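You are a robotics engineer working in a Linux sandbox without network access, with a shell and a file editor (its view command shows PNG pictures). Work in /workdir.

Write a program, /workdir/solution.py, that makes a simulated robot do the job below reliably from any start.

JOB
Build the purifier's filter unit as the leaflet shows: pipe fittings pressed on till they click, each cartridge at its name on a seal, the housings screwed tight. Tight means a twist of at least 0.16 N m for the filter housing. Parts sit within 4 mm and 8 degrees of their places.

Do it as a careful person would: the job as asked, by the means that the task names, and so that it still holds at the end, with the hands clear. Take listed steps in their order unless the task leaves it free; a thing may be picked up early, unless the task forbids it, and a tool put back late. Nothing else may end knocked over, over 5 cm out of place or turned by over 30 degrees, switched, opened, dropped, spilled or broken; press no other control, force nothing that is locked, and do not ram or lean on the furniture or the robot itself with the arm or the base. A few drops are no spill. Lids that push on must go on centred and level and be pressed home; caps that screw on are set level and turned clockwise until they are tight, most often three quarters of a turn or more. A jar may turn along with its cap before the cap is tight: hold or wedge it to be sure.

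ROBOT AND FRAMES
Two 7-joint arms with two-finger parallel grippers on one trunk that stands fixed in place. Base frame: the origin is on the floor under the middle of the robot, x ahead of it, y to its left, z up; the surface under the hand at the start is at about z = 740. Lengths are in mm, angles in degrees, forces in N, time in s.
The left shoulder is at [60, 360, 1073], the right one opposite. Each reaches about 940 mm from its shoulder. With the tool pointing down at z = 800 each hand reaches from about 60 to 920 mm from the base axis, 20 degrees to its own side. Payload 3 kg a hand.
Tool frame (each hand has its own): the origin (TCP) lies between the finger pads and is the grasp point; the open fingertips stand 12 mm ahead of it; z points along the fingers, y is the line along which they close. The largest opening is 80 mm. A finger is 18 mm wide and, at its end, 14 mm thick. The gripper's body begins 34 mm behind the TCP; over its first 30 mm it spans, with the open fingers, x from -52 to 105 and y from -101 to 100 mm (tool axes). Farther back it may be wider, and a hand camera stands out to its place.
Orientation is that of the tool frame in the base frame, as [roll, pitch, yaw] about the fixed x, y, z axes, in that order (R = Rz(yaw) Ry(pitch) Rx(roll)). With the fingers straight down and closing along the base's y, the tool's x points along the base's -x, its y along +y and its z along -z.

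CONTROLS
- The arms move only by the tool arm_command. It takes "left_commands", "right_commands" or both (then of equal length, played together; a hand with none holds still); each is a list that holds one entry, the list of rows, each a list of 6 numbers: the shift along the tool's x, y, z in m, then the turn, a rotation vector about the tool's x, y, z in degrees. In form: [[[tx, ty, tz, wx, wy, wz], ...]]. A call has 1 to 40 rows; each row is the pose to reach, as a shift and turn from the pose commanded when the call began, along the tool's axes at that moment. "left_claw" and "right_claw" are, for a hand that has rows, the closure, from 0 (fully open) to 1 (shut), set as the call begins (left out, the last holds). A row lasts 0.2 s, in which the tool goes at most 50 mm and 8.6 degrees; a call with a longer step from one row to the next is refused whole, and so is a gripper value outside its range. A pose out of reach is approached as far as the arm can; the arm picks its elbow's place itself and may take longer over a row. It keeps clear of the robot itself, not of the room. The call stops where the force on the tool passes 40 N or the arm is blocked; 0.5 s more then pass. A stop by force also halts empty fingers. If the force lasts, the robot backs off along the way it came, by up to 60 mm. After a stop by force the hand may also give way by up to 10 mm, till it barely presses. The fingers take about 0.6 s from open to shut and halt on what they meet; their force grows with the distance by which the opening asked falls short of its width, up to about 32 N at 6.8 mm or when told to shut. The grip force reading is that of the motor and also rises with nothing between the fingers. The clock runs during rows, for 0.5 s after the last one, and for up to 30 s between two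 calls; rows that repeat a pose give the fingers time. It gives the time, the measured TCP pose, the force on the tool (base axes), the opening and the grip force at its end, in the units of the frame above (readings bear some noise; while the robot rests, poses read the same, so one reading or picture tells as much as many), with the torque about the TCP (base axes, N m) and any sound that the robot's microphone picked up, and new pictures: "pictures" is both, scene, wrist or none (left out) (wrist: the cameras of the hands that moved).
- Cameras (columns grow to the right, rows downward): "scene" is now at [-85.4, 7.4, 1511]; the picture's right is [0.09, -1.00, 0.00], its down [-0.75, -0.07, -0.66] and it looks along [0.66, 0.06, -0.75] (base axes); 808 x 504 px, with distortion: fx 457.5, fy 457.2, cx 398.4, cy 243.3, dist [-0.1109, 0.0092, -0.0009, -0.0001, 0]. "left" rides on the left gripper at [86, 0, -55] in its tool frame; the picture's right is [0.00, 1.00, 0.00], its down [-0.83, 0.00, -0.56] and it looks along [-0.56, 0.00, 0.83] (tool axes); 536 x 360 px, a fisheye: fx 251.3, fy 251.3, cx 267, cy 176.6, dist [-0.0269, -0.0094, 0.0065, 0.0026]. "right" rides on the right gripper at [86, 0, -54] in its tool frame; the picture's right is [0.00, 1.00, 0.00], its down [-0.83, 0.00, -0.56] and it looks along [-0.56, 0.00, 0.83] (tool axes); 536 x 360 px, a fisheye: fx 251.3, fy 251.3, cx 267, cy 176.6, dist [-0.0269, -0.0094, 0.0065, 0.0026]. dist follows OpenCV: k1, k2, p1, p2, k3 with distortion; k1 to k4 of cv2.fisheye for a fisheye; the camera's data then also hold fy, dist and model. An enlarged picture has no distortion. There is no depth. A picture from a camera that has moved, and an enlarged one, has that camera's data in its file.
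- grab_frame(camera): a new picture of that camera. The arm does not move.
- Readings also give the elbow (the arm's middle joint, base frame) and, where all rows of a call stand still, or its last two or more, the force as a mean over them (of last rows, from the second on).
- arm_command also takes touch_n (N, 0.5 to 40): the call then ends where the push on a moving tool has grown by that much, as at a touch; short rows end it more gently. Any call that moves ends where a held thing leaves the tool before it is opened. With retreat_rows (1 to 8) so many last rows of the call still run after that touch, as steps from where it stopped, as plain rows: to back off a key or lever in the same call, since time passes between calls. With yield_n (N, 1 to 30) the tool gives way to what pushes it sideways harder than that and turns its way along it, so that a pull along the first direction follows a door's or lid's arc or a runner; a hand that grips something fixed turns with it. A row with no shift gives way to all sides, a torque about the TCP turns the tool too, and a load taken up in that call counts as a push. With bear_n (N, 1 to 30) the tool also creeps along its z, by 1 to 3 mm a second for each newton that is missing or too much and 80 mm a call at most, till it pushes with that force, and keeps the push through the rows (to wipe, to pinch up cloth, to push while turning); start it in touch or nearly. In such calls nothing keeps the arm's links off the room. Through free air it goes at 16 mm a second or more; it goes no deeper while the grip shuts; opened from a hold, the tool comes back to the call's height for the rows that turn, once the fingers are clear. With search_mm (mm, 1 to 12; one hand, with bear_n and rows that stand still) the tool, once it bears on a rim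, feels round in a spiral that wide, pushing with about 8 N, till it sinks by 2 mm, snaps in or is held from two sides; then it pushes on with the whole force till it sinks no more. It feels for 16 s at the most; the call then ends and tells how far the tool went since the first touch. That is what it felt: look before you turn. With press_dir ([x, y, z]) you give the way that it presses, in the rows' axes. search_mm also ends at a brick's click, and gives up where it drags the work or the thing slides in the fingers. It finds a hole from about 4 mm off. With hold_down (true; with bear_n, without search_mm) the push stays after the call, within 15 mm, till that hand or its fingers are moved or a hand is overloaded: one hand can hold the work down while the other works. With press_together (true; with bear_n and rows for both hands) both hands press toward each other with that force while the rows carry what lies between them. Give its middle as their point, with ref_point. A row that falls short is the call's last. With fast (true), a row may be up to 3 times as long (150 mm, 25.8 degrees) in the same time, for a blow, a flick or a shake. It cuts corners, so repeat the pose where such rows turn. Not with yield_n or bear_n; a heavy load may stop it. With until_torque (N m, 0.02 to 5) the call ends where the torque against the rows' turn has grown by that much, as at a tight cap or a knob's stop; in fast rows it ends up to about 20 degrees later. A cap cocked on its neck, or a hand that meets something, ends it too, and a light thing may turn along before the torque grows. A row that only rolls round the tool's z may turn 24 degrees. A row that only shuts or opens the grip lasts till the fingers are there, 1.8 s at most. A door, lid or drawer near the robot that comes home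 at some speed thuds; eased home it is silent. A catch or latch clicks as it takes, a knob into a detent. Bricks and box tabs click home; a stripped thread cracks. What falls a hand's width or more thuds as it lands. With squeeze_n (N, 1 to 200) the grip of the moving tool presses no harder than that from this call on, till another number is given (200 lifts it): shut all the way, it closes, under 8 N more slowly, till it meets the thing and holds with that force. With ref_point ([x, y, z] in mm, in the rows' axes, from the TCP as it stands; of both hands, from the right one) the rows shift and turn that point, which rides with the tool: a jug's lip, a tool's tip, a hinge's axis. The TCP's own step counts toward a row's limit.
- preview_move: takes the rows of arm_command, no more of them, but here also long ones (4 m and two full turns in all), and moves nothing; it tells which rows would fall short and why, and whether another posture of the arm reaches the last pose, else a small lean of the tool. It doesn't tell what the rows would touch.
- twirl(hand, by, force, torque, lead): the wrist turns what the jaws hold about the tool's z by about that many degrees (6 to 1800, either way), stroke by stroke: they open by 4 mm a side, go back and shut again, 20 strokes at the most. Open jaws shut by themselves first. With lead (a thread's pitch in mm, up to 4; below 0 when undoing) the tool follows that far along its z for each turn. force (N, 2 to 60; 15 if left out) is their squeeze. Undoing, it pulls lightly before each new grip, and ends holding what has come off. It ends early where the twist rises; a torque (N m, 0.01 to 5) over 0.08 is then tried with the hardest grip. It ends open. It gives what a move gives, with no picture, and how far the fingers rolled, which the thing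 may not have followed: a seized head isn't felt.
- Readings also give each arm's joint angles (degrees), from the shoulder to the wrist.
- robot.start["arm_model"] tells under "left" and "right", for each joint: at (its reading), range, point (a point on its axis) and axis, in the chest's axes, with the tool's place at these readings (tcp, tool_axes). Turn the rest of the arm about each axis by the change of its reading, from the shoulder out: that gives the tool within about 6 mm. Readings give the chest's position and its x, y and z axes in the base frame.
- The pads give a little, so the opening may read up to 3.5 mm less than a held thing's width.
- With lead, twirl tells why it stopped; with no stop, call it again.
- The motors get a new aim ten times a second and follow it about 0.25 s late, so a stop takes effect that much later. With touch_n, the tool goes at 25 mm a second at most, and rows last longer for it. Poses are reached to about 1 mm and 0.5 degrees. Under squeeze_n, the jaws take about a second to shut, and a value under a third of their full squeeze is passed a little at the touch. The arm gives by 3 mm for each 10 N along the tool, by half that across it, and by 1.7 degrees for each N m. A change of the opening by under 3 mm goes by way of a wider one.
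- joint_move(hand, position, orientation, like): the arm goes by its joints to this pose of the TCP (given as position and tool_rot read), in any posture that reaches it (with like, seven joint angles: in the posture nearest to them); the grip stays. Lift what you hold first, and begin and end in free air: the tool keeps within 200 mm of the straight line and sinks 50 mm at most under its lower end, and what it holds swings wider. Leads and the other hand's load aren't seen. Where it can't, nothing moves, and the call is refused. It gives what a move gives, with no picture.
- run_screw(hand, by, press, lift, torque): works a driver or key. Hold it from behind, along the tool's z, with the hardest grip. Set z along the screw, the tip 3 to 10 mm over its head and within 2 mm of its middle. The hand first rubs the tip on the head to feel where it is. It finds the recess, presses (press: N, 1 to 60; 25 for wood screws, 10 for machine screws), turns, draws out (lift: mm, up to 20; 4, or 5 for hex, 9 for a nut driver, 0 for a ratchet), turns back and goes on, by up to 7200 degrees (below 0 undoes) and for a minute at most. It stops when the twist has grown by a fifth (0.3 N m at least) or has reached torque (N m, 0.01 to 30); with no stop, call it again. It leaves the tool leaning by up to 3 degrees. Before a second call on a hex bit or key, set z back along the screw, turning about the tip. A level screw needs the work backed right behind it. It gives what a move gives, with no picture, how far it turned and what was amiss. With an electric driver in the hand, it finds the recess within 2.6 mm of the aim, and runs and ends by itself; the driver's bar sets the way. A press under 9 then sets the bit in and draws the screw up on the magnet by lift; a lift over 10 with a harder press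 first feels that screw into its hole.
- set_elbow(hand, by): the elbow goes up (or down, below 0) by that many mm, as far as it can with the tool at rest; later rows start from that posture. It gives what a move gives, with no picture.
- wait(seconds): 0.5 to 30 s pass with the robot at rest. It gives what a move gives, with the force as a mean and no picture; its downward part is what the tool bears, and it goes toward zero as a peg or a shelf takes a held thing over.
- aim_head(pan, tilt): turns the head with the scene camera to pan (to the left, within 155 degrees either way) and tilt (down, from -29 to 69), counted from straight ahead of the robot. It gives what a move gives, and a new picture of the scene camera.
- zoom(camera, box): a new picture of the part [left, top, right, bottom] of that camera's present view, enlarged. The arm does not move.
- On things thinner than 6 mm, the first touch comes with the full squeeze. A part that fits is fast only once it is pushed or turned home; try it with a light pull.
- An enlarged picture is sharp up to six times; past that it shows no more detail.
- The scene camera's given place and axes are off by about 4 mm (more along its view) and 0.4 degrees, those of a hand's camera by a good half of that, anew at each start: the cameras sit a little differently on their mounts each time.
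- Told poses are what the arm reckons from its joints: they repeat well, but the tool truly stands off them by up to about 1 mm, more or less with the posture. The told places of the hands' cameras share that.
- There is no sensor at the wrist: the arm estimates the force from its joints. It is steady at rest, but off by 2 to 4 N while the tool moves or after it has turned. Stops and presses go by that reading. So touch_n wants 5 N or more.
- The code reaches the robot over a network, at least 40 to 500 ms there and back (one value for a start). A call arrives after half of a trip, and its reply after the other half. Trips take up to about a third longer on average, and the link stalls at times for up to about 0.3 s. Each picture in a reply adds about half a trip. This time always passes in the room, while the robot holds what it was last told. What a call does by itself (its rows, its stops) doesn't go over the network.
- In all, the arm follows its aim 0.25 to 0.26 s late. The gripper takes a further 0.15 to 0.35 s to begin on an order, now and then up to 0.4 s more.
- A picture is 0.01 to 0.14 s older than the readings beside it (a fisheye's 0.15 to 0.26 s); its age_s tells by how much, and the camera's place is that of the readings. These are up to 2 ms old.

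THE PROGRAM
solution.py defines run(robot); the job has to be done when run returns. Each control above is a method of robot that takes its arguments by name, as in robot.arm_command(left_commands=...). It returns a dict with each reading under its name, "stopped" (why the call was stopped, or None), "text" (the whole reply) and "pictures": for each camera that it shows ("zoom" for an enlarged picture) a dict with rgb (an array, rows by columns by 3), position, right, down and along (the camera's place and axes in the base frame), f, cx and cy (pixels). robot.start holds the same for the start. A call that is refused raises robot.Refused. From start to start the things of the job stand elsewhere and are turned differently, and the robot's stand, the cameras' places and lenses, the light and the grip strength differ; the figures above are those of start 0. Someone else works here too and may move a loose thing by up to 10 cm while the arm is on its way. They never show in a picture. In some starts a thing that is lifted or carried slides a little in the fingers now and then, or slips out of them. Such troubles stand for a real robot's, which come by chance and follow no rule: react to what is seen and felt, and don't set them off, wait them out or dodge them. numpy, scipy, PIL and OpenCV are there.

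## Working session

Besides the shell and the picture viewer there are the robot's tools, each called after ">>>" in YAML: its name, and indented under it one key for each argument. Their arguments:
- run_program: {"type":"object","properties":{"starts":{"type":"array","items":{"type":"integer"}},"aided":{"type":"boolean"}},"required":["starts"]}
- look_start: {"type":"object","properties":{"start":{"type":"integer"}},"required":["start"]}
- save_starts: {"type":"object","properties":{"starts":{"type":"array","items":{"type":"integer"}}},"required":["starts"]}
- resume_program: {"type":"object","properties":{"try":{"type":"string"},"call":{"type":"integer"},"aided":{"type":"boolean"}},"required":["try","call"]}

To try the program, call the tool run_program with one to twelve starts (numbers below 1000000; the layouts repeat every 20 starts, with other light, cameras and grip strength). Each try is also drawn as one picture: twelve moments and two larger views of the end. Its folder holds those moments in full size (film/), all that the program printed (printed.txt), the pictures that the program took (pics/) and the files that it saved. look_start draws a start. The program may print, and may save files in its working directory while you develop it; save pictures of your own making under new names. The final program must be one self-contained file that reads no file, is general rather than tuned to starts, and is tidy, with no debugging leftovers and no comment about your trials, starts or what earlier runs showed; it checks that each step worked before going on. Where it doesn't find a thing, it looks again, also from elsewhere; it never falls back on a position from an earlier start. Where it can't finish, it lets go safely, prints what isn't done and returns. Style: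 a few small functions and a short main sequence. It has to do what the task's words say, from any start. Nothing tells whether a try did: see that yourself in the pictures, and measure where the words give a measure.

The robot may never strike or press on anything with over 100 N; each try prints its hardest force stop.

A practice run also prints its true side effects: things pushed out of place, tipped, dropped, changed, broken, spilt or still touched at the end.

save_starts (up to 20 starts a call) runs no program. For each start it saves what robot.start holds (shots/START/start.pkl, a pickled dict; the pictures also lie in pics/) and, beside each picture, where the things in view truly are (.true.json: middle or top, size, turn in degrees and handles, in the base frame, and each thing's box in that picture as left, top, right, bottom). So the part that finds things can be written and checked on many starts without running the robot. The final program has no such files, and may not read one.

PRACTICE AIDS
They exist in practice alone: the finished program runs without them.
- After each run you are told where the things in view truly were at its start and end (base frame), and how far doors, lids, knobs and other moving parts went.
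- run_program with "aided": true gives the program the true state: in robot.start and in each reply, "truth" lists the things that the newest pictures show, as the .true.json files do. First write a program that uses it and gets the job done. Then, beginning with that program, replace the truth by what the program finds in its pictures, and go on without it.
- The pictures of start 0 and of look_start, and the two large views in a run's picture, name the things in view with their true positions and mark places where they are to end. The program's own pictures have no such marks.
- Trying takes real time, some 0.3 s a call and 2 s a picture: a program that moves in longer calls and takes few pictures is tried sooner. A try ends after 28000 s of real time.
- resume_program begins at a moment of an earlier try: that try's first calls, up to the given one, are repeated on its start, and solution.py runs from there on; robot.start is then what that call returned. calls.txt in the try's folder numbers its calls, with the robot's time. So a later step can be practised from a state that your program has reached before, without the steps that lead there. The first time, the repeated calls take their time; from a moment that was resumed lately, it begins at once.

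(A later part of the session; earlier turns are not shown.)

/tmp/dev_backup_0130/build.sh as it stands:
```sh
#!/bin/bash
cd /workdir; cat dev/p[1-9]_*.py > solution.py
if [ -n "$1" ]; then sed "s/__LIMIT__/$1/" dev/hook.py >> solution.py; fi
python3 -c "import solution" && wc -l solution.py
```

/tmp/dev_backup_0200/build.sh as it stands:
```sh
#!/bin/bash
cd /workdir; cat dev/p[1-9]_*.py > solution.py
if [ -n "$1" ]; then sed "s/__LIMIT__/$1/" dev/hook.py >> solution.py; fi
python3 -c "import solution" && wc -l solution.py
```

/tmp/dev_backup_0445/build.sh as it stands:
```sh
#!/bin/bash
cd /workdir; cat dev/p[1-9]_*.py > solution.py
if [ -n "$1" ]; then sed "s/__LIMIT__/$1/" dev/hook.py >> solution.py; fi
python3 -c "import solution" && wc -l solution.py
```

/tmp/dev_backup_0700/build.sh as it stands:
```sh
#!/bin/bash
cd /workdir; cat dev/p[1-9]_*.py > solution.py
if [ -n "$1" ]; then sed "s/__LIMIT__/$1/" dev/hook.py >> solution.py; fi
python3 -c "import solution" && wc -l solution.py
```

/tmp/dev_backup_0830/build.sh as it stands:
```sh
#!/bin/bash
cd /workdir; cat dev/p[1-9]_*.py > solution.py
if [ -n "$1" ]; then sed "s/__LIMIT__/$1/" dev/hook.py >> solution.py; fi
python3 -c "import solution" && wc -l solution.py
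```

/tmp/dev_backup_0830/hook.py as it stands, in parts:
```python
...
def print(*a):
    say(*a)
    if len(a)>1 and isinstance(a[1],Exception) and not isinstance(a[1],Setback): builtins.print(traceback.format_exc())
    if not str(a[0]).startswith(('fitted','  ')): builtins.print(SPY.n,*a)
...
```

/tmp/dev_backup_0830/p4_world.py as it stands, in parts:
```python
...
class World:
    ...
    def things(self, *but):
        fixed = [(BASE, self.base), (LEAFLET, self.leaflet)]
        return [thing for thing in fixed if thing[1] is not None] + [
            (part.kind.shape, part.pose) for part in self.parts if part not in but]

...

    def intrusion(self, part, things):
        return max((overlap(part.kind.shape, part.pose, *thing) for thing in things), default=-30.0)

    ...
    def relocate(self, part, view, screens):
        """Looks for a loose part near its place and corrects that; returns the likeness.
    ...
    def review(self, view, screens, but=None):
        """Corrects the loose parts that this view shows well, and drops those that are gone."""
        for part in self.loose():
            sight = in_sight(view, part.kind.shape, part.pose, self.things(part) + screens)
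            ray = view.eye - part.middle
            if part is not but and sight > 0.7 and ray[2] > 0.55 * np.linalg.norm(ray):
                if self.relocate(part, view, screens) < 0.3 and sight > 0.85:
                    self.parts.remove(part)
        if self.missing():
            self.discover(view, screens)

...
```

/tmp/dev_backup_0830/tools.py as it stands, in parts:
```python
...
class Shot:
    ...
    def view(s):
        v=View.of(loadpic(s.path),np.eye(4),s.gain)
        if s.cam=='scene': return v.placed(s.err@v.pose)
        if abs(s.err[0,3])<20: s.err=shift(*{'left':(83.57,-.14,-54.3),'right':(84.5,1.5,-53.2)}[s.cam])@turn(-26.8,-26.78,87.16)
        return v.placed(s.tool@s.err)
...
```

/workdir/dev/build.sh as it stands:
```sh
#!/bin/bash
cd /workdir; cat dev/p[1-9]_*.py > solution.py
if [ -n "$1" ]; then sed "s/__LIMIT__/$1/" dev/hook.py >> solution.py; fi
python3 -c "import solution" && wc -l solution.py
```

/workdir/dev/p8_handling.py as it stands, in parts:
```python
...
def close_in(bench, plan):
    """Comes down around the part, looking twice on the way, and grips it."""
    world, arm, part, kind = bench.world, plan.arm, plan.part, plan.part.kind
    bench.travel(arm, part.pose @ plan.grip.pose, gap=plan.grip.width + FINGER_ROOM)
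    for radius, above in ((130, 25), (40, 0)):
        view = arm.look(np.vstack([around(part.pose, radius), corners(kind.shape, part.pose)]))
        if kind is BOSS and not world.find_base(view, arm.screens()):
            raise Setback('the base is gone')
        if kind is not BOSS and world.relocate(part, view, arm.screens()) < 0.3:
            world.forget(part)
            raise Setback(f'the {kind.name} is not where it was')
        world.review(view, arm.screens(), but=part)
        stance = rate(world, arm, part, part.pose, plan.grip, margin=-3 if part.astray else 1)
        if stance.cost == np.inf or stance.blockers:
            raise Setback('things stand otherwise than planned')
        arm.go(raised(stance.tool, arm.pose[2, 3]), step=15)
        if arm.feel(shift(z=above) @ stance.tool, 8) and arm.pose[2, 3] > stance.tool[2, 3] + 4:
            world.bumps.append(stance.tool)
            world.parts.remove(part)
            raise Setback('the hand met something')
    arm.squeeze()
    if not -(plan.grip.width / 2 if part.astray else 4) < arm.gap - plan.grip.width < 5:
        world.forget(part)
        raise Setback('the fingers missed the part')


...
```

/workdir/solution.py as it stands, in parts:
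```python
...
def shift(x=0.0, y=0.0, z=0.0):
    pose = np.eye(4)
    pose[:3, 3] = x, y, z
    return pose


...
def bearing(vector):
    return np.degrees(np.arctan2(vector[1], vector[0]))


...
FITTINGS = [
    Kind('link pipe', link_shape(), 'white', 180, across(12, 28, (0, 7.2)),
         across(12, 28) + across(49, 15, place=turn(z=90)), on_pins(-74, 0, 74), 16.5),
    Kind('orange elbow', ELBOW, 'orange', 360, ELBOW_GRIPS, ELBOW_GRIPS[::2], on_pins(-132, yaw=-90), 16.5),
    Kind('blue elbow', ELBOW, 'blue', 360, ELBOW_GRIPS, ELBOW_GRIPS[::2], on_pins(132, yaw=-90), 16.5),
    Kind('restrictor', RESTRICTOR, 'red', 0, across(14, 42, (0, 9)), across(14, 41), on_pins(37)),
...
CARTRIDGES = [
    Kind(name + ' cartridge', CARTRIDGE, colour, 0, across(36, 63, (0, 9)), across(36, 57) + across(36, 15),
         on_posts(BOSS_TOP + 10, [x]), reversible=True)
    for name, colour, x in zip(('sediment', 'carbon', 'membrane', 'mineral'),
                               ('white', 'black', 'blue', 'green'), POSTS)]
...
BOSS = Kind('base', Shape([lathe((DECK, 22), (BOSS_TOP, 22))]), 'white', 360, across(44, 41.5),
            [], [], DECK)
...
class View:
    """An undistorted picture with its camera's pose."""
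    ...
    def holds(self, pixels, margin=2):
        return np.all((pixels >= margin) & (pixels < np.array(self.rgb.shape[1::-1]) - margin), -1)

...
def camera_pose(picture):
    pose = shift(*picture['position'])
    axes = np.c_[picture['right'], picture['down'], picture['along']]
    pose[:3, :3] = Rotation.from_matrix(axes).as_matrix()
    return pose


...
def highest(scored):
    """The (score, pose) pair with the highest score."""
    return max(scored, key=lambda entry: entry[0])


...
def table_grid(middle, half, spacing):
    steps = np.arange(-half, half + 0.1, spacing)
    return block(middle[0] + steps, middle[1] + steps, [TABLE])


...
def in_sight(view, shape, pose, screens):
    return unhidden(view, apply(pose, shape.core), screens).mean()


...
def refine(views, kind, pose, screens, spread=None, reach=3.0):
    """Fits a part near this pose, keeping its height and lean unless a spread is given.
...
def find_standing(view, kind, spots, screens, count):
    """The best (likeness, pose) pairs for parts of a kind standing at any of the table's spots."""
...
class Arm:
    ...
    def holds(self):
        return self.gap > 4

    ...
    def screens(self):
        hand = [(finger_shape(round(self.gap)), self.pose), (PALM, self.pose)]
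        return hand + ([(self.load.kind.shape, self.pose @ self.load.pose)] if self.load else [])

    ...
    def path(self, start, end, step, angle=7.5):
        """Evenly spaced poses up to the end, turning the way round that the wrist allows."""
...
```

```bash
cd /workdir; sed -n 1,280p solution.py
```

```text
"""Builds the purifier's filter unit in the leaflet's order.

Lengths are in mm, angles in degrees, and poses are 4 x 4 matrices. Parts are found by matching
their outlines in pictures; grasps are chosen against a model of the hand and all known things.
"""
import re
from dataclasses import dataclass, replace
from functools import cache, cached_property
from itertools import product

import cv2
import numpy as np
from scipy import ndimage
from scipy.spatial import ConvexHull, cKDTree
from scipy.spatial.transform import Rotation

TABLE = 740.0


# ---------------------------------------------------------------- poses

def shift(x=0.0, y=0.0, z=0.0):
    pose = np.eye(4)
    pose[:3, 3] = x, y, z
    return pose


def turn(x=0.0, y=0.0, z=0.0):
    """The pose that turns by this rotation vector."""
    pose = np.eye(4)
    pose[:3, :3] = Rotation.from_rotvec([x, y, z], degrees=True).as_matrix()
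    return pose


def raised(pose, height):
    """The pose moved straight up or down to this height."""
    return shift(z=height - pose[2, 3]) @ pose


def inverse(pose):
    return np.linalg.inv(pose)


def apply(pose, points):
    return np.asarray(points, float) @ pose[:3, :3].T + pose[:3, 3]


def rotvec(pose):
    return Rotation.from_matrix(pose[:3, :3]).as_rotvec(degrees=True)


def bearing(vector):
    return np.degrees(np.arctan2(vector[1], vector[0]))


def wrap(angle):
    return (angle + 180) % 360 - 180


def apart(a, b):
    """Level distance between two poses."""
    return np.hypot(*(a[:2, 3] - b[:2, 3]))


def standing(pose):
    """The pose set upright on the table."""
    return shift(pose[0, 3], pose[1, 3], TABLE) @ turn(z=bearing(pose[:, 0]))


def pointing_down(yaw=0.0, tilt=0.0):
    """Tool orientation with the fingers down; a positive tilt lowers the camera's side."""
    return turn(z=yaw) @ turn(y=180 - tilt)


# ---------------------------------------------------------------- shapes

def ring(radius, z=0.0, x=0.0, y=0.0, count=24):
    angle = np.arange(count) * 2 * np.pi / count
    return np.c_[x + radius * np.cos(angle), y + radius * np.sin(angle), np.full(count, z)]


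def lathe(*profile, x=0.0, y=0.0):
    """A convex solid of revolution from (height, radius) pairs."""
    return np.vstack([ring(radius, z, x, y) for z, radius in profile])


def block(xs, ys, zs):
    return np.stack(np.meshgrid(xs, ys, zs, indexing='ij'), -1).reshape(-1, 3).astype(float)


def rectangle(x0, x1, y0, y1, z):
    return np.array([[x0, y0, z], [x1, y0, z], [x1, y1, z], [x0, y1, z]], float)


class Shape:
    """A union of convex solids, with flat marks whose edges show from their upper side."""

    def __init__(self, solids, marks=()):
        self.solids, self.marks = list(solids), list(marks)
        self.faces = [np.unique(ConvexHull(s).equations.round(4), axis=0) for s in self.solids]
        self.corners = np.vstack(self.solids)
        self.low, self.high = self.corners.min(0), self.corners.max(0)
        self.centre, self.top = (self.low + self.high) / 2, self.high[2]
        self.radius = np.linalg.norm(self.corners - self.centre, axis=1).max()

    def depth(self, points):
        """How far each point lies inside the shape; below zero outside."""
        return np.max([-(points @ faces[:, :3].T + faces[:, 3]).max(1) for faces in self.faces], 0)

    def grid(self, spacing):
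        counts = np.ceil((self.high - self.low) / spacing).astype(int) + 1
        return block(*map(np.linspace, self.low, self.high, counts))

    @cached_property
    def core(self):
        """A few points well inside, where the picture must show the thing's colour."""
        points = self.grid(self.radius / 12)
        depth = self.depth(points)
        points = points[depth > min(3, depth.max() - 0.01)]
        return np.random.default_rng(0).permutation(points)[:60]

    @cached_property
    def skin(self):
        """Points on and just under the surface, for telling how near other things come."""
        spacing = np.clip(self.radius / 8, 4, 12)
        points = self.grid(spacing)
        depth = self.depth(points)
        return np.vstack([points[(depth > -1) & (depth < spacing)], self.corners[::3]])

    def hides(self, eye, points):
        """Which points lie behind a solid as seen from the eye (all in the shape's frame)."""
        rays, hidden = points - eye, np.zeros(len(points), bool)
        miss = np.linalg.norm(np.cross(rays, self.centre - eye), axis=1)
        near = miss < self.radius * np.linalg.norm(rays, axis=1)
        for faces in self.faces if near.any() else ():
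            height = faces[:, :3] @ eye + faces[:, 3] + 0.3
            slope = rays[near] @ faces[:, :3].T
            meet = -height / np.where(abs(slope) < 1e-9, 1e-9, slope)
            enter = np.where(slope < 0, meet, 0).max(1)
            hidden[near] |= enter < np.where(slope >= 0, meet, 1).min(1)
        return hidden


def corners(shape, pose):
    return apply(pose, shape.corners)


def lowest(shape, pose):
    return corners(shape, pose)[:, 2].min()


def resting(shape, attitude):
    """The shape in this attitude, with its middle over the origin and its lowest point at zero."""
    middle = apply(attitude, shape.centre)
    return shift(-middle[0], -middle[1], -lowest(shape, attitude)) @ attitude


def socket(x=0.0):
    return lathe((0, 8.5), (14, 8.5), (16.5, 6), x=x)


def link_shape():
    bend = [apply(shift(8, 0, 20) @ turn(y=-a), ring(6, x=8)) for a in (0, 30, 60, 90)]
    path = [ring(6, 14, x=16)] + bend
    path += [section * [-1, 1, 1] for section in path[::-1]]
    return Shape([socket(-16), socket(16)] + [np.vstack(pair) for pair in zip(path, path[1:])])


def elbow_shape():
    along_x = shift(z=27) @ turn(y=90)
    return Shape([socket(), lathe((14, 6.5), (29.8, 6.5), (32.6, 3.7)),
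                  apply(along_x, lathe((0, 5.8), (13.8, 5.8))),
                  apply(along_x, lathe((13, 5), (15.8, 5)))])


@cache
def finger_shape(gap):
    """Both fingers at this opening, in the tool frame."""
    half = gap / 2
    tip = block((-10, 10), (half, half + 14), (-8, 12))
    shank = np.vstack([block((-10, 10), (half + 4, half + 15), (-6,)),
                       block((-12, 12), (half + 12, half + 28), (-34,))])
    return Shape([tip, shank, tip * [1, -1, 1], shank * [1, -1, 1]])


PALM = Shape([np.vstack([block((-23, 23), (-100, 100), (-35,)),
                         block((-30, 30), (-104, 104), (-50, -150))])])
HAND = Shape(PALM.solids + [block((-53, -20), (-45, 45), (-87, -46)),
                            block((20, 107), (-18, 18), (-102, -47)),
                            lathe((-260, 78), (-175, 78), (-112, 47))])
PAD_CORNER = np.array([10.0, 8.0, -7.6])
DECK, BOSS_TOP, POST_TOP, PIN_TOP = 28.0, 40.0, 68.0, 39.0
POSTS, POST_ROW = (-111, -37, 37, 111), 24.0
PINS, PIN_ROW = (-132, -90, -58, -16, 16, 37, 58, 90, 132), -42.0
LABEL_ROW = -18.0
THREAD_HEIGHT, THREAD_ANGLE = 8.0, 890.0

BASE = Shape(
    [np.vstack([block((-155, 155), (-60, 60), (0, DECK - 2)),
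                block((-153, 153), (-58, 58), (DECK,))])]
    + [lathe((DECK, 22), (BOSS_TOP - 1, 22), (BOSS_TOP, 21), x=x, y=POST_ROW) for x in POSTS]
    + [lathe((BOSS_TOP, 6), (POST_TOP - 1, 6), (POST_TOP, 5), x=x, y=POST_ROW) for x in POSTS]
    + [lathe((DECK, 4.2), (PIN_TOP - 1, 4.2), (PIN_TOP, 3.2), x=x, y=PIN_ROW) for x in PINS],
    [rectangle(x - 31, x + 31, LABEL_ROW - 9, LABEL_ROW + 9, DECK + 0.6) for x in POSTS]
    + [ring(9.5, DECK + 0.6, x, PIN_ROW) for x in PINS]
    + [ring(22, BOSS_TOP - 1, x, POST_ROW) for x in POSTS])

LEAFLET = Shape([apply(turn(y=28), block((0, 14), (-210, 210), (0, 297)))],
                [apply(turn(y=-62), rectangle(12.5, 79, -190, -11, 0))])
CARTRIDGE = Shape([lathe((0, 17), (1, 18), (71, 18), (72, 17))])
ELBOW = elbow_shape()
RESTRICTOR = Shape([socket(), lathe((14, 7), (47.7, 7), (50, 5)), lathe((49, 5.3), (51.6, 5.3))])
RESTRICTOR.core = np.vstack([RESTRICTOR.core[:40], ring(6.2, 46, count=30)])  # end on, only its rim is red
WASHER = Shape([lathe((0, 13), (1, 14), (9, 14), (10, 13))])
BOWL = Shape([lathe((0, 26), (101, 26), (104, 23)), lathe((104, 16.5), (120, 16.5))], [ring(16.3, 120)])


@dataclass(eq=False)
class Grip:
    """A pose in a part's frame and the part's width there; the tool stays so far short of it."""
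    pose: np.ndarray
    width: float
    short: float = 0.0


@dataclass(eq=False)
class Kind:
    """A kind of part. Its period is the turn after which it looks the same, 0 for round ones.

    The first grip is the firm one; the others serve to fetch a part from a cramped place, and
    the holds to stand it up after a fall. The fingertips have to stay above the ledge.
    """
    name: str
    shape: Shape
    colour: str
    period: int
    grips: list
    holds: list
    seats: list
    ledge: float = 0.0
    reversible: bool = False


def across(width, height, shortfalls=(0,), place=np.eye(4)):
    return [Grip(shift(z=height) @ place, width, short) for short in shortfalls]


def on_pins(*places, yaw=0):
    return [shift(x, PIN_ROW, DECK) @ turn(z=yaw) for x in places]


def on_posts(height, places=POSTS):
    return [shift(x, POST_ROW, height) for x in places]


# The firm grip lies toward the spout, so that the pads keep it in line.
ELBOW_GRIPS = across(13, 27, (0, 7.2), shift(3.5)) + across(22.3, 27, (0, 7.2), shift(4.6) @ turn(z=90))
FITTINGS = [
    Kind('link pipe', link_shape(), 'white', 180, across(12, 28, (0, 7.2)),
         across(12, 28) + across(49, 15, place=turn(z=90)), on_pins(-74, 0, 74), 16.5),
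    Kind('orange elbow', ELBOW, 'orange', 360, ELBOW_GRIPS, ELBOW_GRIPS[::2], on_pins(-132, yaw=-90), 16.5),
    Kind('blue elbow', ELBOW, 'blue', 360, ELBOW_GRIPS, ELBOW_GRIPS[::2], on_pins(132, yaw=-90), 16.5),
    Kind('restrictor', RESTRICTOR, 'red', 0, across(14, 42, (0, 9)), across(14, 41), on_pins(37)),
]
SEAL = Kind('seal', WASHER, 'red', 0, across(28, 13.5), across(28, 5), on_posts(BOSS_TOP), reversible=True)
CARTRIDGES = [
    Kind(name + ' cartridge', CARTRIDGE, colour, 0, across(36, 63, (0, 9)), across(36, 57) + across(36, 15),
         on_posts(BOSS_TOP + 10, [x]), reversible=True)
    for name, colour, x in zip(('sediment', 'carbon', 'membrane', 'mineral'),
                               ('white', 'black', 'blue', 'green'), POSTS)]
HOUSING = Kind('housing', BOWL, 'white', 0, across(33, 118.5), across(52, 96) + across(33, 119),
               on_posts(DECK), 105)
KINDS = FITTINGS + [SEAL] + CARTRIDGES + [HOUSING]
BOSS = Kind('base', Shape([lathe((DECK, 22), (BOSS_TOP, 22))]), 'white', 360, across(44, 41.5),
            [], [], DECK)


# ---------------------------------------------------------------- pictures

WOOD = np.array([0.60, 0.445, 0.30], np.float32)
```

```bash
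cd /workdir; cat dev/hook.py; cat > /tmp/t710.py <<'E'
import sys,json,numpy as np
from PIL import Image
sys.path.insert(0,'/workdir')
import solution as S
def load(f,gain=1):
    j=json.load(open(f[:-4]+'.json'))
    rgb=np.asarray(Image.open(f).convert('RGB')).astype(np.float32)/255
    return S.View(rgb*np.float32(gain),S.camera_pose(j),j['f'],(j['cx'],j['cy']))
d='runs/032_start710/pics/%s_zoom.png'
kind=S.FITTINGS[2]; carbon=S.CARTRIDGES[1]
for a,b in (('203','206'),('215','218'),('272','275'),('317','320'),('360','363'),('406','410')):
    v=load(d%a); w=load(d%b)
    sc,cp=S.refine([v],carbon,S.shift(598,402,740),[])
    sc,cp=S.refine([v],carbon,cp,[])
    spots=S.table_grid((620,350),40,2.5)
    s,p=S.highest(S.find_standing(v,kind,spots,[(carbon.shape,cp)],3))
    scr=[(carbon.shape,cp)]
    print(a,'first look %.2f'%s,p[:2,3].round(1),round(S.bearing(p[:,0])),'sight %.2f'%S.in_sight(v,kind.shape,p,scr),'|',b,'sight %.2f'%S.in_sight(w,kind.shape,p,scr),'score %.2f'%S.refine([w],kind,p,scr)[0])
E
python /tmp/t710.py
```

```text
# ---- development hook (not part of the final program)
import pickle, time, traceback
T0=time.time(); REAL=3000; LOG=[]; NOTES=[]
np.set_printoptions(precision=2,suppress=True,linewidth=200)
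class Spy:
    def __init__(s,r): s._r=r; s.start=r.start; s.Refused=r.Refused; s.n=0; s.truth=r.start.get('truth',[]); s.t=0; s.bench=None
    def __getattr__(s,name):
        def call(**kw):
            b=s.bench; state=None
            if time.time()-T0>REAL: raise Done
            if name=='zoom' and b:
                w=b.world; state=dict(base=w.base,leaflet=w.leaflet,parts=[(p.kind.name,p.pose,p.seat) for p in w.parts],arms={a.side:(a.pose,a.gap,a.load and (a.load.kind.name,a.load.pose),a.eye,a.camera.gain) for a in b.arms},head=(b.head_error,b.head.gain),where=[f.name for f in traceback.extract_stack()][-6:-2])
            r=getattr(s._r,name)(**kw); s.n+=1; s.t=r.get('t',s.t)
            if 'truth' in r and r.get('pictures'): s.truth=r['truth']
            LOG.append((s.n,name,kw,{k:v for k,v in r.items() if k!='pictures'},state))
            if name=='arm_command' and (r['stopped'] or 'heard' in r['text']):
                h='left' if 'left_commands' in kw else 'right'
                say('  call',{k:v for k,v in kw.items() if 'commands' not in k and k!='press_dir'},r[h+'_position'],r[h+'_wrist_force'],r[h+'_finger_gap'],(r['stopped'] or '')[:75],re.findall('heard:.*',r['text']))
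            return r
        return call
import builtins
def say(*a):
    with open('dev.txt','a') as f: builtins.print('[%d %.0fs]'%(SPY.n,SPY.t),*a,file=f)
def print(*a):
    say(*a)
    if len(a)>1 and isinstance(a[1],Exception) and not isinstance(a[1],Setback): builtins.print(traceback.format_exc())
    if not str(a[0]).startswith(('fitted','  ')): builtins.print(SPY.n,*a)
def true_near(name,pose):
    c=[t for t in SPY.truth if name.split()[0] in t['name']]
    return min(c,key=lambda t:np.hypot(*(pose[:2,3]-t['centre'][:2]))) if c else None
def wrapfn(name,after=None,before=None):
    f=globals()[name]
    def g(*a,**k):
        if before: before(*a,**k)
        r=f(*a,**k)
        if after: after(r,*a,**k)
        return r
    globals()[name]=g
def b_close(bench,plan): say('PICK',plan.part.kind.name,plan.arm.side,plan.part.pose[:2,3].round(),'->',plan.goal[:3,3].round(),'grip %.0f/%.0f'%(plan.grip.pose[2,3],plan.grip.width),'cost %.0f tilt %.0f yaw %.0f->%.0f'%(plan.cost,np.degrees(np.arcsin(np.clip(-(plan.part.pose@plan.grip.pose)[2,0],-1,1))),bearing((plan.part.pose@plan.grip.pose)[:,1])-90,bearing((plan.goal@plan.grip.pose)[:,1])-90))
def a_close(r,bench,plan):
    t=true_near(plan.part.kind.name,plan.part.pose); say('  gripped gap',plan.arm.gap,t and ('err',(plan.part.pose[:2,3]-t['centre'][:2]).round(1)))
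def a_load(r,arm,view):
    P=arm.pose@arm.load.pose; t=true_near(arm.load.kind.name,P); c=apply(P,[0,0,arm.load.kind.shape.top/2]); P[2,2]=max(P[2,2],-1)
    say('  load',arm.load.pose[:3,3],'tilt %.1f'%(np.degrees(np.arccos(min(1,P[2,2])))),t and ('err',(c-t['centre']).round(1),'true tilt',t['tilt']))
def a_line(r,bench,arm,*a,**k):
    t=true_near('base',bench.world.base); B=bench.world.base
    say('  lined up',r[:3,3],t and ('base err',(B[:3,3]-[*t['centre'][:2],740]).round(1),round(wrap(bearing(B[:,0])-t['yaw']),1)))
def a_push(r,arm,tool,*a): say('  pushed',(arm.pose-tool)[:3,3],arm.heard)
wrapfn('close_in',a_close,b_close); wrapfn('measure_load',a_load); wrapfn('line_up',a_line); wrapfn('push_on',a_push)
def a_stroke(r,arm,cap,angle): say('  stroke %.0f turned %.0f torque %.2f'%(angle,*r),arm.reply[arm.side+'_gripper_force'])
wrapfn('stroke',a_stroke)
def a_seat(r,world,arm,part,view):
    pose,support=fit([(view,part.kind.shape)],part.pose,[1,1,5,0,0,0],6,screens=world.things(part)+arm.screens()); say('   seat',part.kind.name,(inverse(part.pose)@pose)[:3,3].round(1),round(support,2))
wrapfn('is_seated',a_seat)
def a_guess(r,w,guess,views):
    p=guess.part; t=true_near(p.kind.name,shift(*p.middle)); say('  GUESS',p.kind.name,round(guess.score,2),p.middle.round(),'lean %.0f'%leaning(p.kind,p.pose),t and ('err',(p.middle-t['centre']).round(1),t['tilt']))
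_sg=World.settle_guess
def sg(w,guess,views):
    s0=guess.score; _sg(w,guess,views); say('  level 1',round(s0,2)); a_guess(None,w,guess,views)
World.settle_guess=sg
_fg=World.forget
def fg(w,part): say('  FORGET',part.kind.name,part.middle.round()); _fg(w,part)
World.forget=fg
_run=run; _init=Bench.__init__
def init(s,robot): _init(s,robot); robot.bench=s
Bench.__init__=init
def run(robot):
    global SPY
    SPY=Spy(robot); t=time.time()
    try: _run(SPY)
    except Done: pass
    finally:
        pickle.dump(LOG,open('log.pkl','wb')); say('end; real',round(time.time()-t),'cpu',round(time.process_time()))
class Done(BaseException): pass
LIMIT=__LIMIT__
def b_inst(bench,kind,seat):
    if len(bench.world.parts)-len(bench.world.loose())>=LIMIT: raise Done
wrapfn('install',None,b_inst)
203 first look 0.88 [631.7 342.1] 120 sight 1.00 | 206 sight 0.07 score 0.06
215 first look 0.87 [631.8 342.5] 106 sight 1.00 | 218 sight 0.13 score 0.06
272 first look 0.86 [631.8 341.9] 118 sight 1.00 | 275 sight 0.05 score 0.00
317 first look 0.82 [631.5 341.4] 123 sight 1.00 | 320 sight 0.17 score 0.18
360 first look 0.81 [631.4 341.9] 123 sight 1.00 | 363 sight 0.18 score 0.15
406 first look 0.83 [631.4 341.5] 125 sight 1.00 | 410 sight 0.35 score 0.33
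```

```bash
cd /workdir; python - <<'E'
p='dev/p8_handling.py'; s=open(p).read()
old='''    """Comes down around the part, looking twice on the way, and grips it."""
'''
new='''    """Comes down around the part, looking twice on the way, and grips it.

    If a neighbour hides the part from the second, lower look, the first one holds.
    """
'''
assert s.count(old)==1; s=s.replace(old,new)
old='''        if kind is not BOSS and world.relocate(part, view, arm.screens()) < 0.3:
'''
new='''        hidden = above == 0 and world.sight(part, view, arm.screens()) < 0.5
        if kind is not BOSS and not hidden and world.relocate(part, view, arm.screens()) < 0.3:
'''
assert s.count(old)==1; s=s.replace(old,new); open(p,'w').write(s)
p='dev/p4_world.py'; s=open(p).read()
old='''    def intrusion(self, part, things):
'''
new='''    def sight(self, part, view, screens):
        """The share of the part that nothing hides from this view."""
        return in_sight(view, part.kind.shape, part.pose, self.things(part) + screens)

    def intrusion(self, part, things):
'''
assert s.count(old)==1; s=s.replace(old,new)
old='''            sight = in_sight(view, part.kind.shape, part.pose, self.things(part) + screens)
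            ray = view.eye - part.middle
'''
new='''            sight, ray = self.sight(part, view, screens), view.eye - part.middle
'''
assert s.count(old)==1; s=s.replace(old,new); open(p,'w').write(s)
E
dev/build.sh; diff solution.py /tmp/solution_1230.py; cp solution.py /tmp/solution_1410.py; dev/build.sh 99
```

```text
1896 solution.py
770,773d769
<     def sight(self, part, view, screens):
<         """The share of the part that nothing hides from this view."""
<         return in_sight(view, part.kind.shape, part.pose, self.things(part) + screens)
< 
880c876,877
<             sight, ray = self.sight(part, view, screens), view.eye - part.middle
---
>             sight = in_sight(view, part.kind.shape, part.pose, self.things(part) + screens)
>             ray = view.eye - part.middle
1459,1462c1456
<     """Comes down around the part, looking twice on the way, and grips it.
< 
<     If a neighbour hides the part from the second, lower look, the first one holds.
<     """
---
>     """Comes down around the part, looking twice on the way, and grips it."""
1469,1470c1463
<         hidden = above == 0 and world.sight(part, view, arm.screens()) < 0.5
<         if kind is not BOSS and not hidden and world.relocate(part, view, arm.screens()) < 0.3:
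---
>         if kind is not BOSS and world.relocate(part, view, arm.screens()) < 0.3:
1976 solution.py
```

>>> run_program:
  starts: [710,705,702,714]

```text
start 710: the program ran to its end; ended at 1226 s after 686 calls; force stops 0; side effects: none; picture: runs/033_start710/film.png
truly, at the start (base frame, mm): filter base middle [715.0, 107.0, 774.0], turned -106.0 degrees; rubber seal middle [396.0, 212.0, 745.0], turned 26.0 degrees; sediment cartridge middle [548.0, -2.0, 776.0], turned -40.0 degrees; rubber seal middle [351.0, 121.0, 745.0], turned -172.0 degrees; carbon cartridge middle [598.0, 402.0, 776.0], turned 150.0 degrees; rubber seal middle [439.0, 436.0, 745.0], turned 100.0 degrees; membrane cartridge middle [533.0, 307.0, 776.0], turned 7.0 degrees; rubber seal middle [493.0, -99.0, 745.0], turned 34.0 degrees; mineral cartridge middle [556.0, -160.0, 776.0], turned 108.0 degrees; filter housing middle [690.0, 340.0, 800.0], turned -93.0 degrees; filter housing middle [674.0, -117.0, 800.0], turned 73.0 degrees; filter housing middle [856.0, 412.0, 800.0], turned 25.0 degrees; filter housing middle [798.0, -155.0, 800.0], turned -54.0 degrees; link pipe middle [534.0, 225.0, 757.0], turned 100.0 degrees; link pipe middle [500.0, 123.0, 757.0], turned -45.0 degrees; link pipe middle [484.0, 220.0, 757.0], turned 58.0 degrees
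truly, at the end (base frame, mm): filter base middle [712.0, 107.0, 774.0], turned -106.0 degrees; rubber seal middle [766.0, 207.0, 785.0], turned 40.0 degrees; sediment cartridge middle [765.0, 207.0, 826.0], turned -25.0 degrees; rubber seal middle [745.0, 137.0, 785.0], turned -144.0 degrees; carbon cartridge middle [745.0, 137.0, 826.0], turned 134.0 degrees; rubber seal middle [724.0, 65.0, 785.0], turned -35.0 degrees; membrane cartridge middle [725.0, 64.0, 826.0], turned -9.0 degrees; rubber seal middle [705.0, -7.0, 785.0], turned 18.0 degrees; mineral cartridge middle [704.0, -6.0, 826.0], turned 121.0 degrees; filter housing middle [765.0, 207.0, 828.0], turned 72.0 degrees; filter housing middle [745.0, 136.0, 828.0], turned -78.0 degrees; filter housing middle [725.0, 65.0, 828.0], turned 159.0 degrees; filter housing middle [704.0, -6.0, 828.0], turned 139.0 degrees; link pipe middle [651.0, 48.0, 785.0], turned 74.0 degrees; link pipe middle [692.0, 190.0, 785.0], turned -106.0 degrees; link pipe middle [671.0, 119.0, 785.0], turned -106.0 degrees
61 setback: the arm fell short
528 the housing bears a twist of 0.33 N m
579 the housing bears a twist of 0.68 N m
629 the housing bears a twist of 0.72 N m
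680 the housing bears a twist of 0.62 N m

start 705: the program ran to its end; ended at 1041 s after 591 calls; force stops 0; side effects: none; picture: runs/033_start705/film.png
truly, at the start (base frame, mm): filter base middle [725.0, 135.0, 774.0], turned -90.0 degrees; rubber seal middle [597.0, 300.0, 745.0], turned 76.0 degrees; sediment cartridge middle [599.0, -44.0, 776.0], turned 137.0 degrees; rubber seal middle [434.0, 7.0, 745.0], turned 66.0 degrees; carbon cartridge middle [593.0, 428.0, 776.0], turned 83.0 degrees; rubber seal middle [499.0, 379.0, 745.0], turned -66.0 degrees; membrane cartridge middle [585.0, 196.0, 776.0], turned -9.0 degrees; rubber seal middle [529.0, -94.0, 745.0], turned -7.0 degrees; mineral cartridge middle [625.0, -151.0, 776.0], turned -73.0 degrees; filter housing middle [754.0, 363.0, 800.0], turned 157.0 degrees; filter housing middle [724.0, -119.0, 800.0], turned 148.0 degrees; filter housing middle [853.0, 384.0, 800.0], turned 87.0 degrees; filter housing middle [822.0, -101.0, 800.0], turned 18.0 degrees; link pipe middle [480.0, 308.0, 757.0], turned -122.0 degrees; link pipe middle [495.0, 238.0, 757.0], turned -144.0 degrees; link pipe middle [482.0, 164.0, 757.0], turned -21.0 degrees
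truly, at the end (base frame, mm): filter base middle [725.0, 135.0, 774.0], turned -90.0 degrees; rubber seal middle [749.0, 247.0, 785.0], turned 61.0 degrees; sediment cartridge middle [749.0, 245.0, 826.0], turned 153.0 degrees; rubber seal middle [749.0, 98.0, 785.0], turned 97.0 degrees; carbon cartridge middle [749.0, 172.0, 826.0], turned 98.0 degrees; rubber seal middle [749.0, 173.0, 785.0], turned -80.0 degrees; membrane cartridge middle [749.0, 98.0, 826.0], turned -9.0 degrees; rubber seal middle [749.0, 24.0, 785.0], turned 97.0 degrees; mineral cartridge middle [749.0, 24.0, 826.0], turned -29.0 degrees; filter housing middle [749.0, 246.0, 828.0], turned -38.0 degrees; filter housing middle [749.0, 98.0, 828.0], turned -32.0 degrees; filter housing middle [749.0, 172.0, 828.0], turned -123.0 degrees; filter housing middle [749.0, 24.0, 828.0], turned -177.0 degrees; link pipe middle [683.0, 209.0, 785.0], turned -90.0 degrees; link pipe middle [683.0, 61.0, 785.0], turned -90.0 degrees; link pipe middle [683.0, 135.0, 785.0], turned -89.0 degrees
436 the housing bears a twist of 0.43 N m
486 the housing bears a twist of 0.76 N m
535 the housing bears a twist of 0.61 N m
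585 the housing bears a twist of 0.67 N m

start 702: the program ran to its end; ended at 1137 s after 622 calls; force stops 1, the hardest at 40 N; side effects: none; picture: runs/033_start702/film.png
truly, at the start (base frame, mm): filter base middle [705.0, 125.0, 774.0], turned -87.0 degrees; rubber seal middle [454.0, 280.0, 745.0], turned -109.0 degrees; sediment cartridge middle [559.0, 4.0, 776.0], turned 13.0 degrees; rubber seal middle [381.0, -19.0, 745.0], turned -63.0 degrees; carbon cartridge middle [560.0, 379.0, 776.0], turned 165.0 degrees; rubber seal middle [507.0, 436.0, 745.0], turned -11.0 degrees; membrane cartridge middle [546.0, 257.0, 776.0], turned -32.0 degrees; rubber seal middle [409.0, -76.0, 745.0], turned -146.0 degrees; mineral cartridge middle [507.0, -96.0, 776.0], turned 70.0 degrees; filter housing middle [666.0, 393.0, 800.0], turned -142.0 degrees; filter housing middle [701.0, -99.0, 800.0], turned -80.0 degrees; filter housing middle [758.0, 464.0, 800.0], turned 20.0 degrees; filter housing middle [847.0, -86.0, 800.0], turned 116.0 degrees; link pipe middle [473.0, 217.0, 757.0], turned 140.0 degrees; link pipe middle [581.0, 151.0, 757.0], turned -80.0 degrees; link pipe middle [547.0, 67.0, 757.0], turned -111.0 degrees
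truly, at the end (base frame, mm): filter base middle [697.0, 126.0, 774.0], turned -87.0 degrees; rubber seal middle [715.0, 238.0, 785.0], turned -151.0 degrees; sediment cartridge middle [715.0, 237.0, 826.0], turned 47.0 degrees; rubber seal middle [719.0, 164.0, 785.0], turned -30.0 degrees; carbon cartridge middle [719.0, 163.0, 826.0], turned 123.0 degrees; rubber seal middle [727.0, 16.0, 785.0], turned -174.0 degrees; membrane cartridge middle [723.0, 90.0, 826.0], turned -44.0 degrees; rubber seal middle [724.0, 91.0, 785.0], turned -67.0 degrees; mineral cartridge middle [727.0, 16.0, 826.0], turned 89.0 degrees; filter housing middle [715.0, 238.0, 828.0], turned 26.0 degrees; filter housing middle [719.0, 164.0, 828.0], turned 148.0 degrees; filter housing middle [723.0, 90.0, 828.0], turned 158.0 degrees; filter housing middle [727.0, 16.0, 828.0], turned -30.0 degrees; link pipe middle [659.0, 50.0, 785.0], turned 94.0 degrees; link pipe middle [651.0, 197.0, 785.0], turned -87.0 degrees; link pipe middle [655.0, 124.0, 785.0], turned -87.0 degrees
463 the housing bears a twist of 0.69 N m
514 the housing bears a twist of 0.90 N m
564 the housing bears a twist of 0.96 N m
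616 the housing bears a twist of 0.83 N m

start 714: the program ran to its end; ended at 1114 s after 657 calls; force stops 0; side effects: none; picture: runs/033_start714/film.png
truly, at the start (base frame, mm): filter base middle [683.0, 138.0, 774.0], turned -94.0 degrees; rubber seal middle [501.0, 197.0, 745.0], turned -1.0 degrees; sediment cartridge middle [576.0, -82.0, 776.0], turned 15.0 degrees; rubber seal middle [557.0, -148.0, 745.0], turned -22.0 degrees; carbon cartridge middle [552.0, 450.0, 776.0], turned 49.0 degrees; rubber seal middle [452.0, 325.0, 745.0], turned -80.0 degrees; membrane cartridge middle [547.0, 357.0, 776.0], turned 101.0 degrees; rubber seal middle [424.0, -154.0, 745.0], turned -42.0 degrees; mineral cartridge middle [637.0, -174.0, 776.0], turned -165.0 degrees; filter housing middle [637.0, 356.0, 800.0], turned -91.0 degrees; filter housing middle [680.0, -90.0, 800.0], turned -90.0 degrees; filter housing middle [727.0, 374.0, 800.0], turned -96.0 degrees; filter housing middle [771.0, -163.0, 800.0], turned -90.0 degrees; link pipe middle [563.0, 192.0, 757.0], turned 121.0 degrees; link pipe middle [533.0, 87.0, 757.0], turned 64.0 degrees; link pipe middle [368.0, 124.0, 757.0], turned -112.0 degrees
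truly, at the end (base frame, mm): filter base middle [683.0, 136.0, 774.0], turned -94.0 degrees; rubber seal middle [710.0, 171.0, 785.0], turned 85.0 degrees; sediment cartridge middle [715.0, 245.0, 826.0], turned 55.0 degrees; rubber seal middle [698.0, 24.0, 785.0], turned 35.0 degrees; carbon cartridge middle [710.0, 171.0, 826.0], turned 60.0 degrees; rubber seal middle [715.0, 245.0, 785.0], turned -129.0 degrees; membrane cartridge middle [704.0, 97.0, 826.0], turned 82.0 degrees; rubber seal middle [704.0, 98.0, 785.0], turned -1.0 degrees; mineral cartridge middle [699.0, 23.0, 826.0], turned -154.0 degrees; filter housing middle [709.0, 171.0, 828.0], turned 69.0 degrees; filter housing middle [715.0, 245.0, 828.0], turned 100.0 degrees; filter housing middle [704.0, 98.0, 828.0], turned 49.0 degrees; filter housing middle [698.0, 24.0, 828.0], turned 101.0 degrees; link pipe middle [646.0, 213.0, 785.0], turned 86.0 degrees; link pipe middle [641.0, 139.0, 785.0], turned 86.0 degrees; link pipe middle [635.0, 66.0, 785.0], turned -95.0 degrees
498 the housing bears a twist of 0.43 N m
548 the housing bears a twist of 0.32 N m
601 the housing bears a twist of 0.33 N m
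651 the housing bears a twist of 0.45 N m
```

```bash
cd /workdir; wc -l solution.py; ls runs/033_start702; grep -n -i -B6 -A6 "40 N\|force" runs/033_start702/dev.txt | grep -v "touch_n" | head -60; echo ------; grep -n -B14 -A8 "fell short" runs/033_start710/dev.txt | cut -c1-220; echo -----; grep -n -A9 "PICK blue" runs/033_start710/dev.txt | cut -c1-220
```

```text
1976 solution.py
calls.txt
dev.txt
film
film.png
log.pkl
pics
printed.txt
solution.py
1-[16 39s] PICK link pipe left [581. 151.] -> [660. 196. 767.] grip 32/12 cost 31 tilt -15 yaw -80->-87
2-[25 76s]   gripped gap 11.1 None
3-[28 80s]   load [-6.6   0.08 28.98] tilt 0.3 None
4-[31 83s]   load [-6.7   0.12 29.14] tilt 0.2 None
5-[32 84s]   lined up [660.56 195.   798.12] None
7:[34 88s]   call {'bear_n': 20} [660.2, 195.5, 800.2] [0.0, -0.5, 1.8] 11.1 stopped in row 5 (left hand): the force on the tool passed its limit at 40  ['heard: snap']
8-[34 88s]   pushed [-0.36  0.5   2.08] heard: snap
9-[38 92s] fitted: link pipe
10-[41 95s] PICK link pipe left [546.  67.] -> [664. 122. 768.] grip 32/12 cost 33 tilt 15 yaw -111->-87
11-[49 111s]   gripped gap 11.1 None
12-[52 116s]   load [ 9.28  0.06 28.45] tilt 0.8 None
13-[55 119s]   load [ 9.43  0.1  28.01] tilt 0.3 None
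14-[56 121s]   lined up [664.11 120.28 798.11] None
16-[59 142s]   call {'bear_n': 20, 'search_mm': 4} [656.5, 121.5, 799.2] [9.8, 1.0, 8.1] 11.1  ['heard: snap']
17-[59 142s]   pushed [-7.61  1.22  1.09] heard: snap
18-[64 148s] fitted: link pipe
19-[69 158s] PICK link pipe right [473. 216.] -> [662.  49. 768.] grip 33/12 cost 74 tilt -30 yaw -220->-266
20-[78 179s]   gripped gap 11.1 None
21-[81 184s]   load [-14.67  -0.09  27.51] tilt 0.5 None
22-[84 187s]   load [-14.65   0.05  27.36] tilt 0.5 None
23-[85 189s]   lined up [660.93  51.1  799.04] None
25-[87 192s]   pushed [ 0.17 -0.3   1.96] heard: snap
26-[92 199s] fitted: link pipe
27-[98 210s] PICK sediment cartridge left [558.   5.] -> [ 390. -190.  740.] grip 63/36 cost 8 tilt -0 yaw -75->-90
28-[107 229s]   gripped gap 35.4 None
29-[110 234s]   load [ 0.01  0.26 61.66] tilt 0.6 None
30-[113 238s]   load [ 0.02  0.33 61.69] tilt 0.1 None
31-[114 240s]   lined up [ 389.89 -189.4   801.68] None
33-[119 244s] PICK orange elbow left [474.  37.] -> [647. 255. 768.] grip 30/13 cost 26 tilt 0 yaw -60->4
34-[127 260s]   gripped gap 12.0 None
35-[130 266s]   load [-3.14  0.04 29.83] tilt 0.3 None
36-[133 269s]   load [-2.51  0.09 29.38] tilt 0.1 None
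37-[134 270s]   lined up [646.6  254.54 797.27] None
39-[136 274s]   pushed [-0.2   0.46  1.33] heard: snap
40-[141 280s] fitted: orange elbow
41-[146 290s] PICK housing right [ 699. -100.] -> [540.  90. 740.] grip 118/33 cost 7 tilt 0 yaw 60->90
42-[155 306s]   gripped gap 32.7 None
43-[158 311s]   load [ -1.41  -1.02 119.39] tilt 0.9 None
44-[161 314s]   load [ -1.49  -0.93 119.4 ] tilt 0.3 None
45-[162 316s]   lined up [540.02  89.39 859.41] None
46-[167 320s] PICK blue elbow right [366.  50.] -> [667.  -8. 768.] grip 30/13 cost 30 tilt 0 yaw -179->4
47-[175 338s]   gripped gap 11.7 None
48-[179 348s]   load [-3.7  -0.03 30.06] tilt 0.1 None
49-[182 350s]   load [-3.37  0.12 29.75] tilt 0.4 None
50-[183 352s]   lined up [662.86  -8.39 797.07] None
52-[185 356s]   call {'bear_n': 20} [663.5, -8.2, 797.8] [-8.1, -6.5, 20.2] 12.0  ['heard: snap']
53-[185 356s]   pushed [0.64 0.19 0.73] heard: snap
54-[190 362s] fitted: blue elbow
55-[196 374s] PICK restrictor left [454. 332.] -> [660.  87. 768.] grip 42/14 cost 27 tilt 0 yaw -30->-56
56-[205 392s]   gripped gap 13.2 None
57-[209 398s]   load [ 0.05  0.15 41.54] tilt 0.5 None
58-[212 402s]   load [ 0.28  0.27 41.43] tilt 0.4 None
59-[213 404s]   lined up [659.62  85.86 809.02] None
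61-[215 408s]   pushed [ 0.48 -0.76  1.38] heard: snap
62-[220 414s] fitted: restrictor
63-[223 417s] PICK seal left [455. 280.] -> [716. 238. 780.] grip 14/28 cost 27 tilt 0 yaw -15->-56
64-[231 435s]   gripped gap 27.0 None
65-[234 440s]   load [ 0.47  0.07 12.08] tilt 0.5 None
66-[237 443s]   load [ 0.89  0.13 11.67] tilt 0.4 None
67-[238 445s]   lined up [715.92 236.95 791.93] None
------
1-[16 38s] PICK link pipe left [504. 122.] -> [697. 188. 768.] grip 30/12 cost 18 tilt -0 yaw -45->-106
2-[24 73s]   gripped gap 11.4 None
3-[27 78s]   load [ 0.09 -0.01 29.6 ] tilt 0.2 None
4-[30 80s]   load [ 0.62  0.07 28.62] tilt 0.4 None
5-[31 82s]   lined up [695.84 188.32 796.29] None
6-[32 84s]   call {'touch_n': 6} [695.9, 189.3, 798.4] [-1.0, 3.8, -0.7] 11.4 stopped in row 5 (left hand): the force on the tool changed by as much as w ['heard: snap']
7-[33 86s]   pushed [0.06 0.88 2.01] heard: snap
8-[38 92s] fitted: link pipe
9-[41 95s] PICK link pipe left [485. 220.] -> [675. 118. 768.] grip 30/12 cost 28 tilt -0 yaw 59->-106
10-[50 114s]   gripped gap 11.4 None
11-[54 122s]   load [ 0.33 -0.33 28.41] tilt 0.3 None
12-[57 125s]   load [ 8.35 -0.07 41.2 ] tilt 15.8 None
13:[61 130s] setback: the arm fell short
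14-[64 134s]   load [ 5.17  0.01 42.  ] tilt 13.0 None
15-[67 137s]   load [ 5.29  0.04 42.  ] tilt 0.9 None
16-[68 139s]   lined up [469.88 134.94 779.88] None
17-[69 140s]   call {'touch_n': 5} [470.8, 135.3, 781.8] [0.6, -0.9, 0.1] 11.1 stopped in row 3 (left hand): the force on the tool changed by as much as w []
18-[78 158s] PICK link pipe left [478. 130.] -> [677. 117. 767.] grip 30/12 cost 27 tilt 0 yaw -88->-107
19-[86 179s]   gripped gap 11.4 None
20-[89 183s]   load [ 0.42  0.16 29.12] tilt 0.6 None
21-[92 186s]   load [ 0.35  0.1  29.14] tilt 0.1 None
-----
55:[202 357s] PICK blue elbow left [630. 344.] -> [638.  -8. 768.] grip 30/13 cost 96 tilt -0 yaw -63->-16
56-[210 372s]   gripped gap 12.0 None
57-[213 377s]   load [-3.97  0.11 29.6 ] tilt 0.3 None
58-[216 380s]   load [-3.58  0.15 29.28] tilt 0.3 None
59-[217 382s]   lined up [634.82  -7.07 797.01] None
60-[218 384s]   call {'touch_n': 6} [634.5, -7.1, 798.6] [-1.4, 1.7, -0.9] 12.0 stopped in row 5 (left hand): the force on the tool changed by as much as w ['heard: snap']
61-[219 386s]   pushed [-0.22 -0.23  1.49] heard: snap
62-[220 388s]   call {'left_claw': 0.75} [634.6, -7.3, 798.3] [-2.1, 0.9, -0.7] 19.8  ['heard: pop']
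63-[223 391s]   call {'left_claw': 1.0} [634.4, -7.2, 799.5] [-2.3, 1.8, 3.1] 11.7  ['heard: snap']
64-[229 399s] fitted: blue elbow
```

```bash
cd /workdir; dev/build.sh; cmp solution.py /tmp/solution_1410.py && echo "clean build"; grep -n -i -E "hook|pickle|open\(|truth|aided" solution.py; tail -15 solution.py
```

```text
1896 solution.py
clean build

def run(robot):
    bench = Bench(robot)
    to_do = [(kind, seat) for kind in KINDS for seat in kind.seats]
    try:
        persist(bench, fetch_base)
        while to_do:
            part = persist(bench, install, *to_do[0])
            if part.kind is HOUSING:
                persist(bench, screw_tight, part)
            print('fitted:', to_do.pop(0)[0].name)
    except Setback as setback:
        print(f'stopped ({setback}); not fitted:', ', '.join(kind.name for kind, _ in to_do))
    finally:
        withdraw(bench)
```

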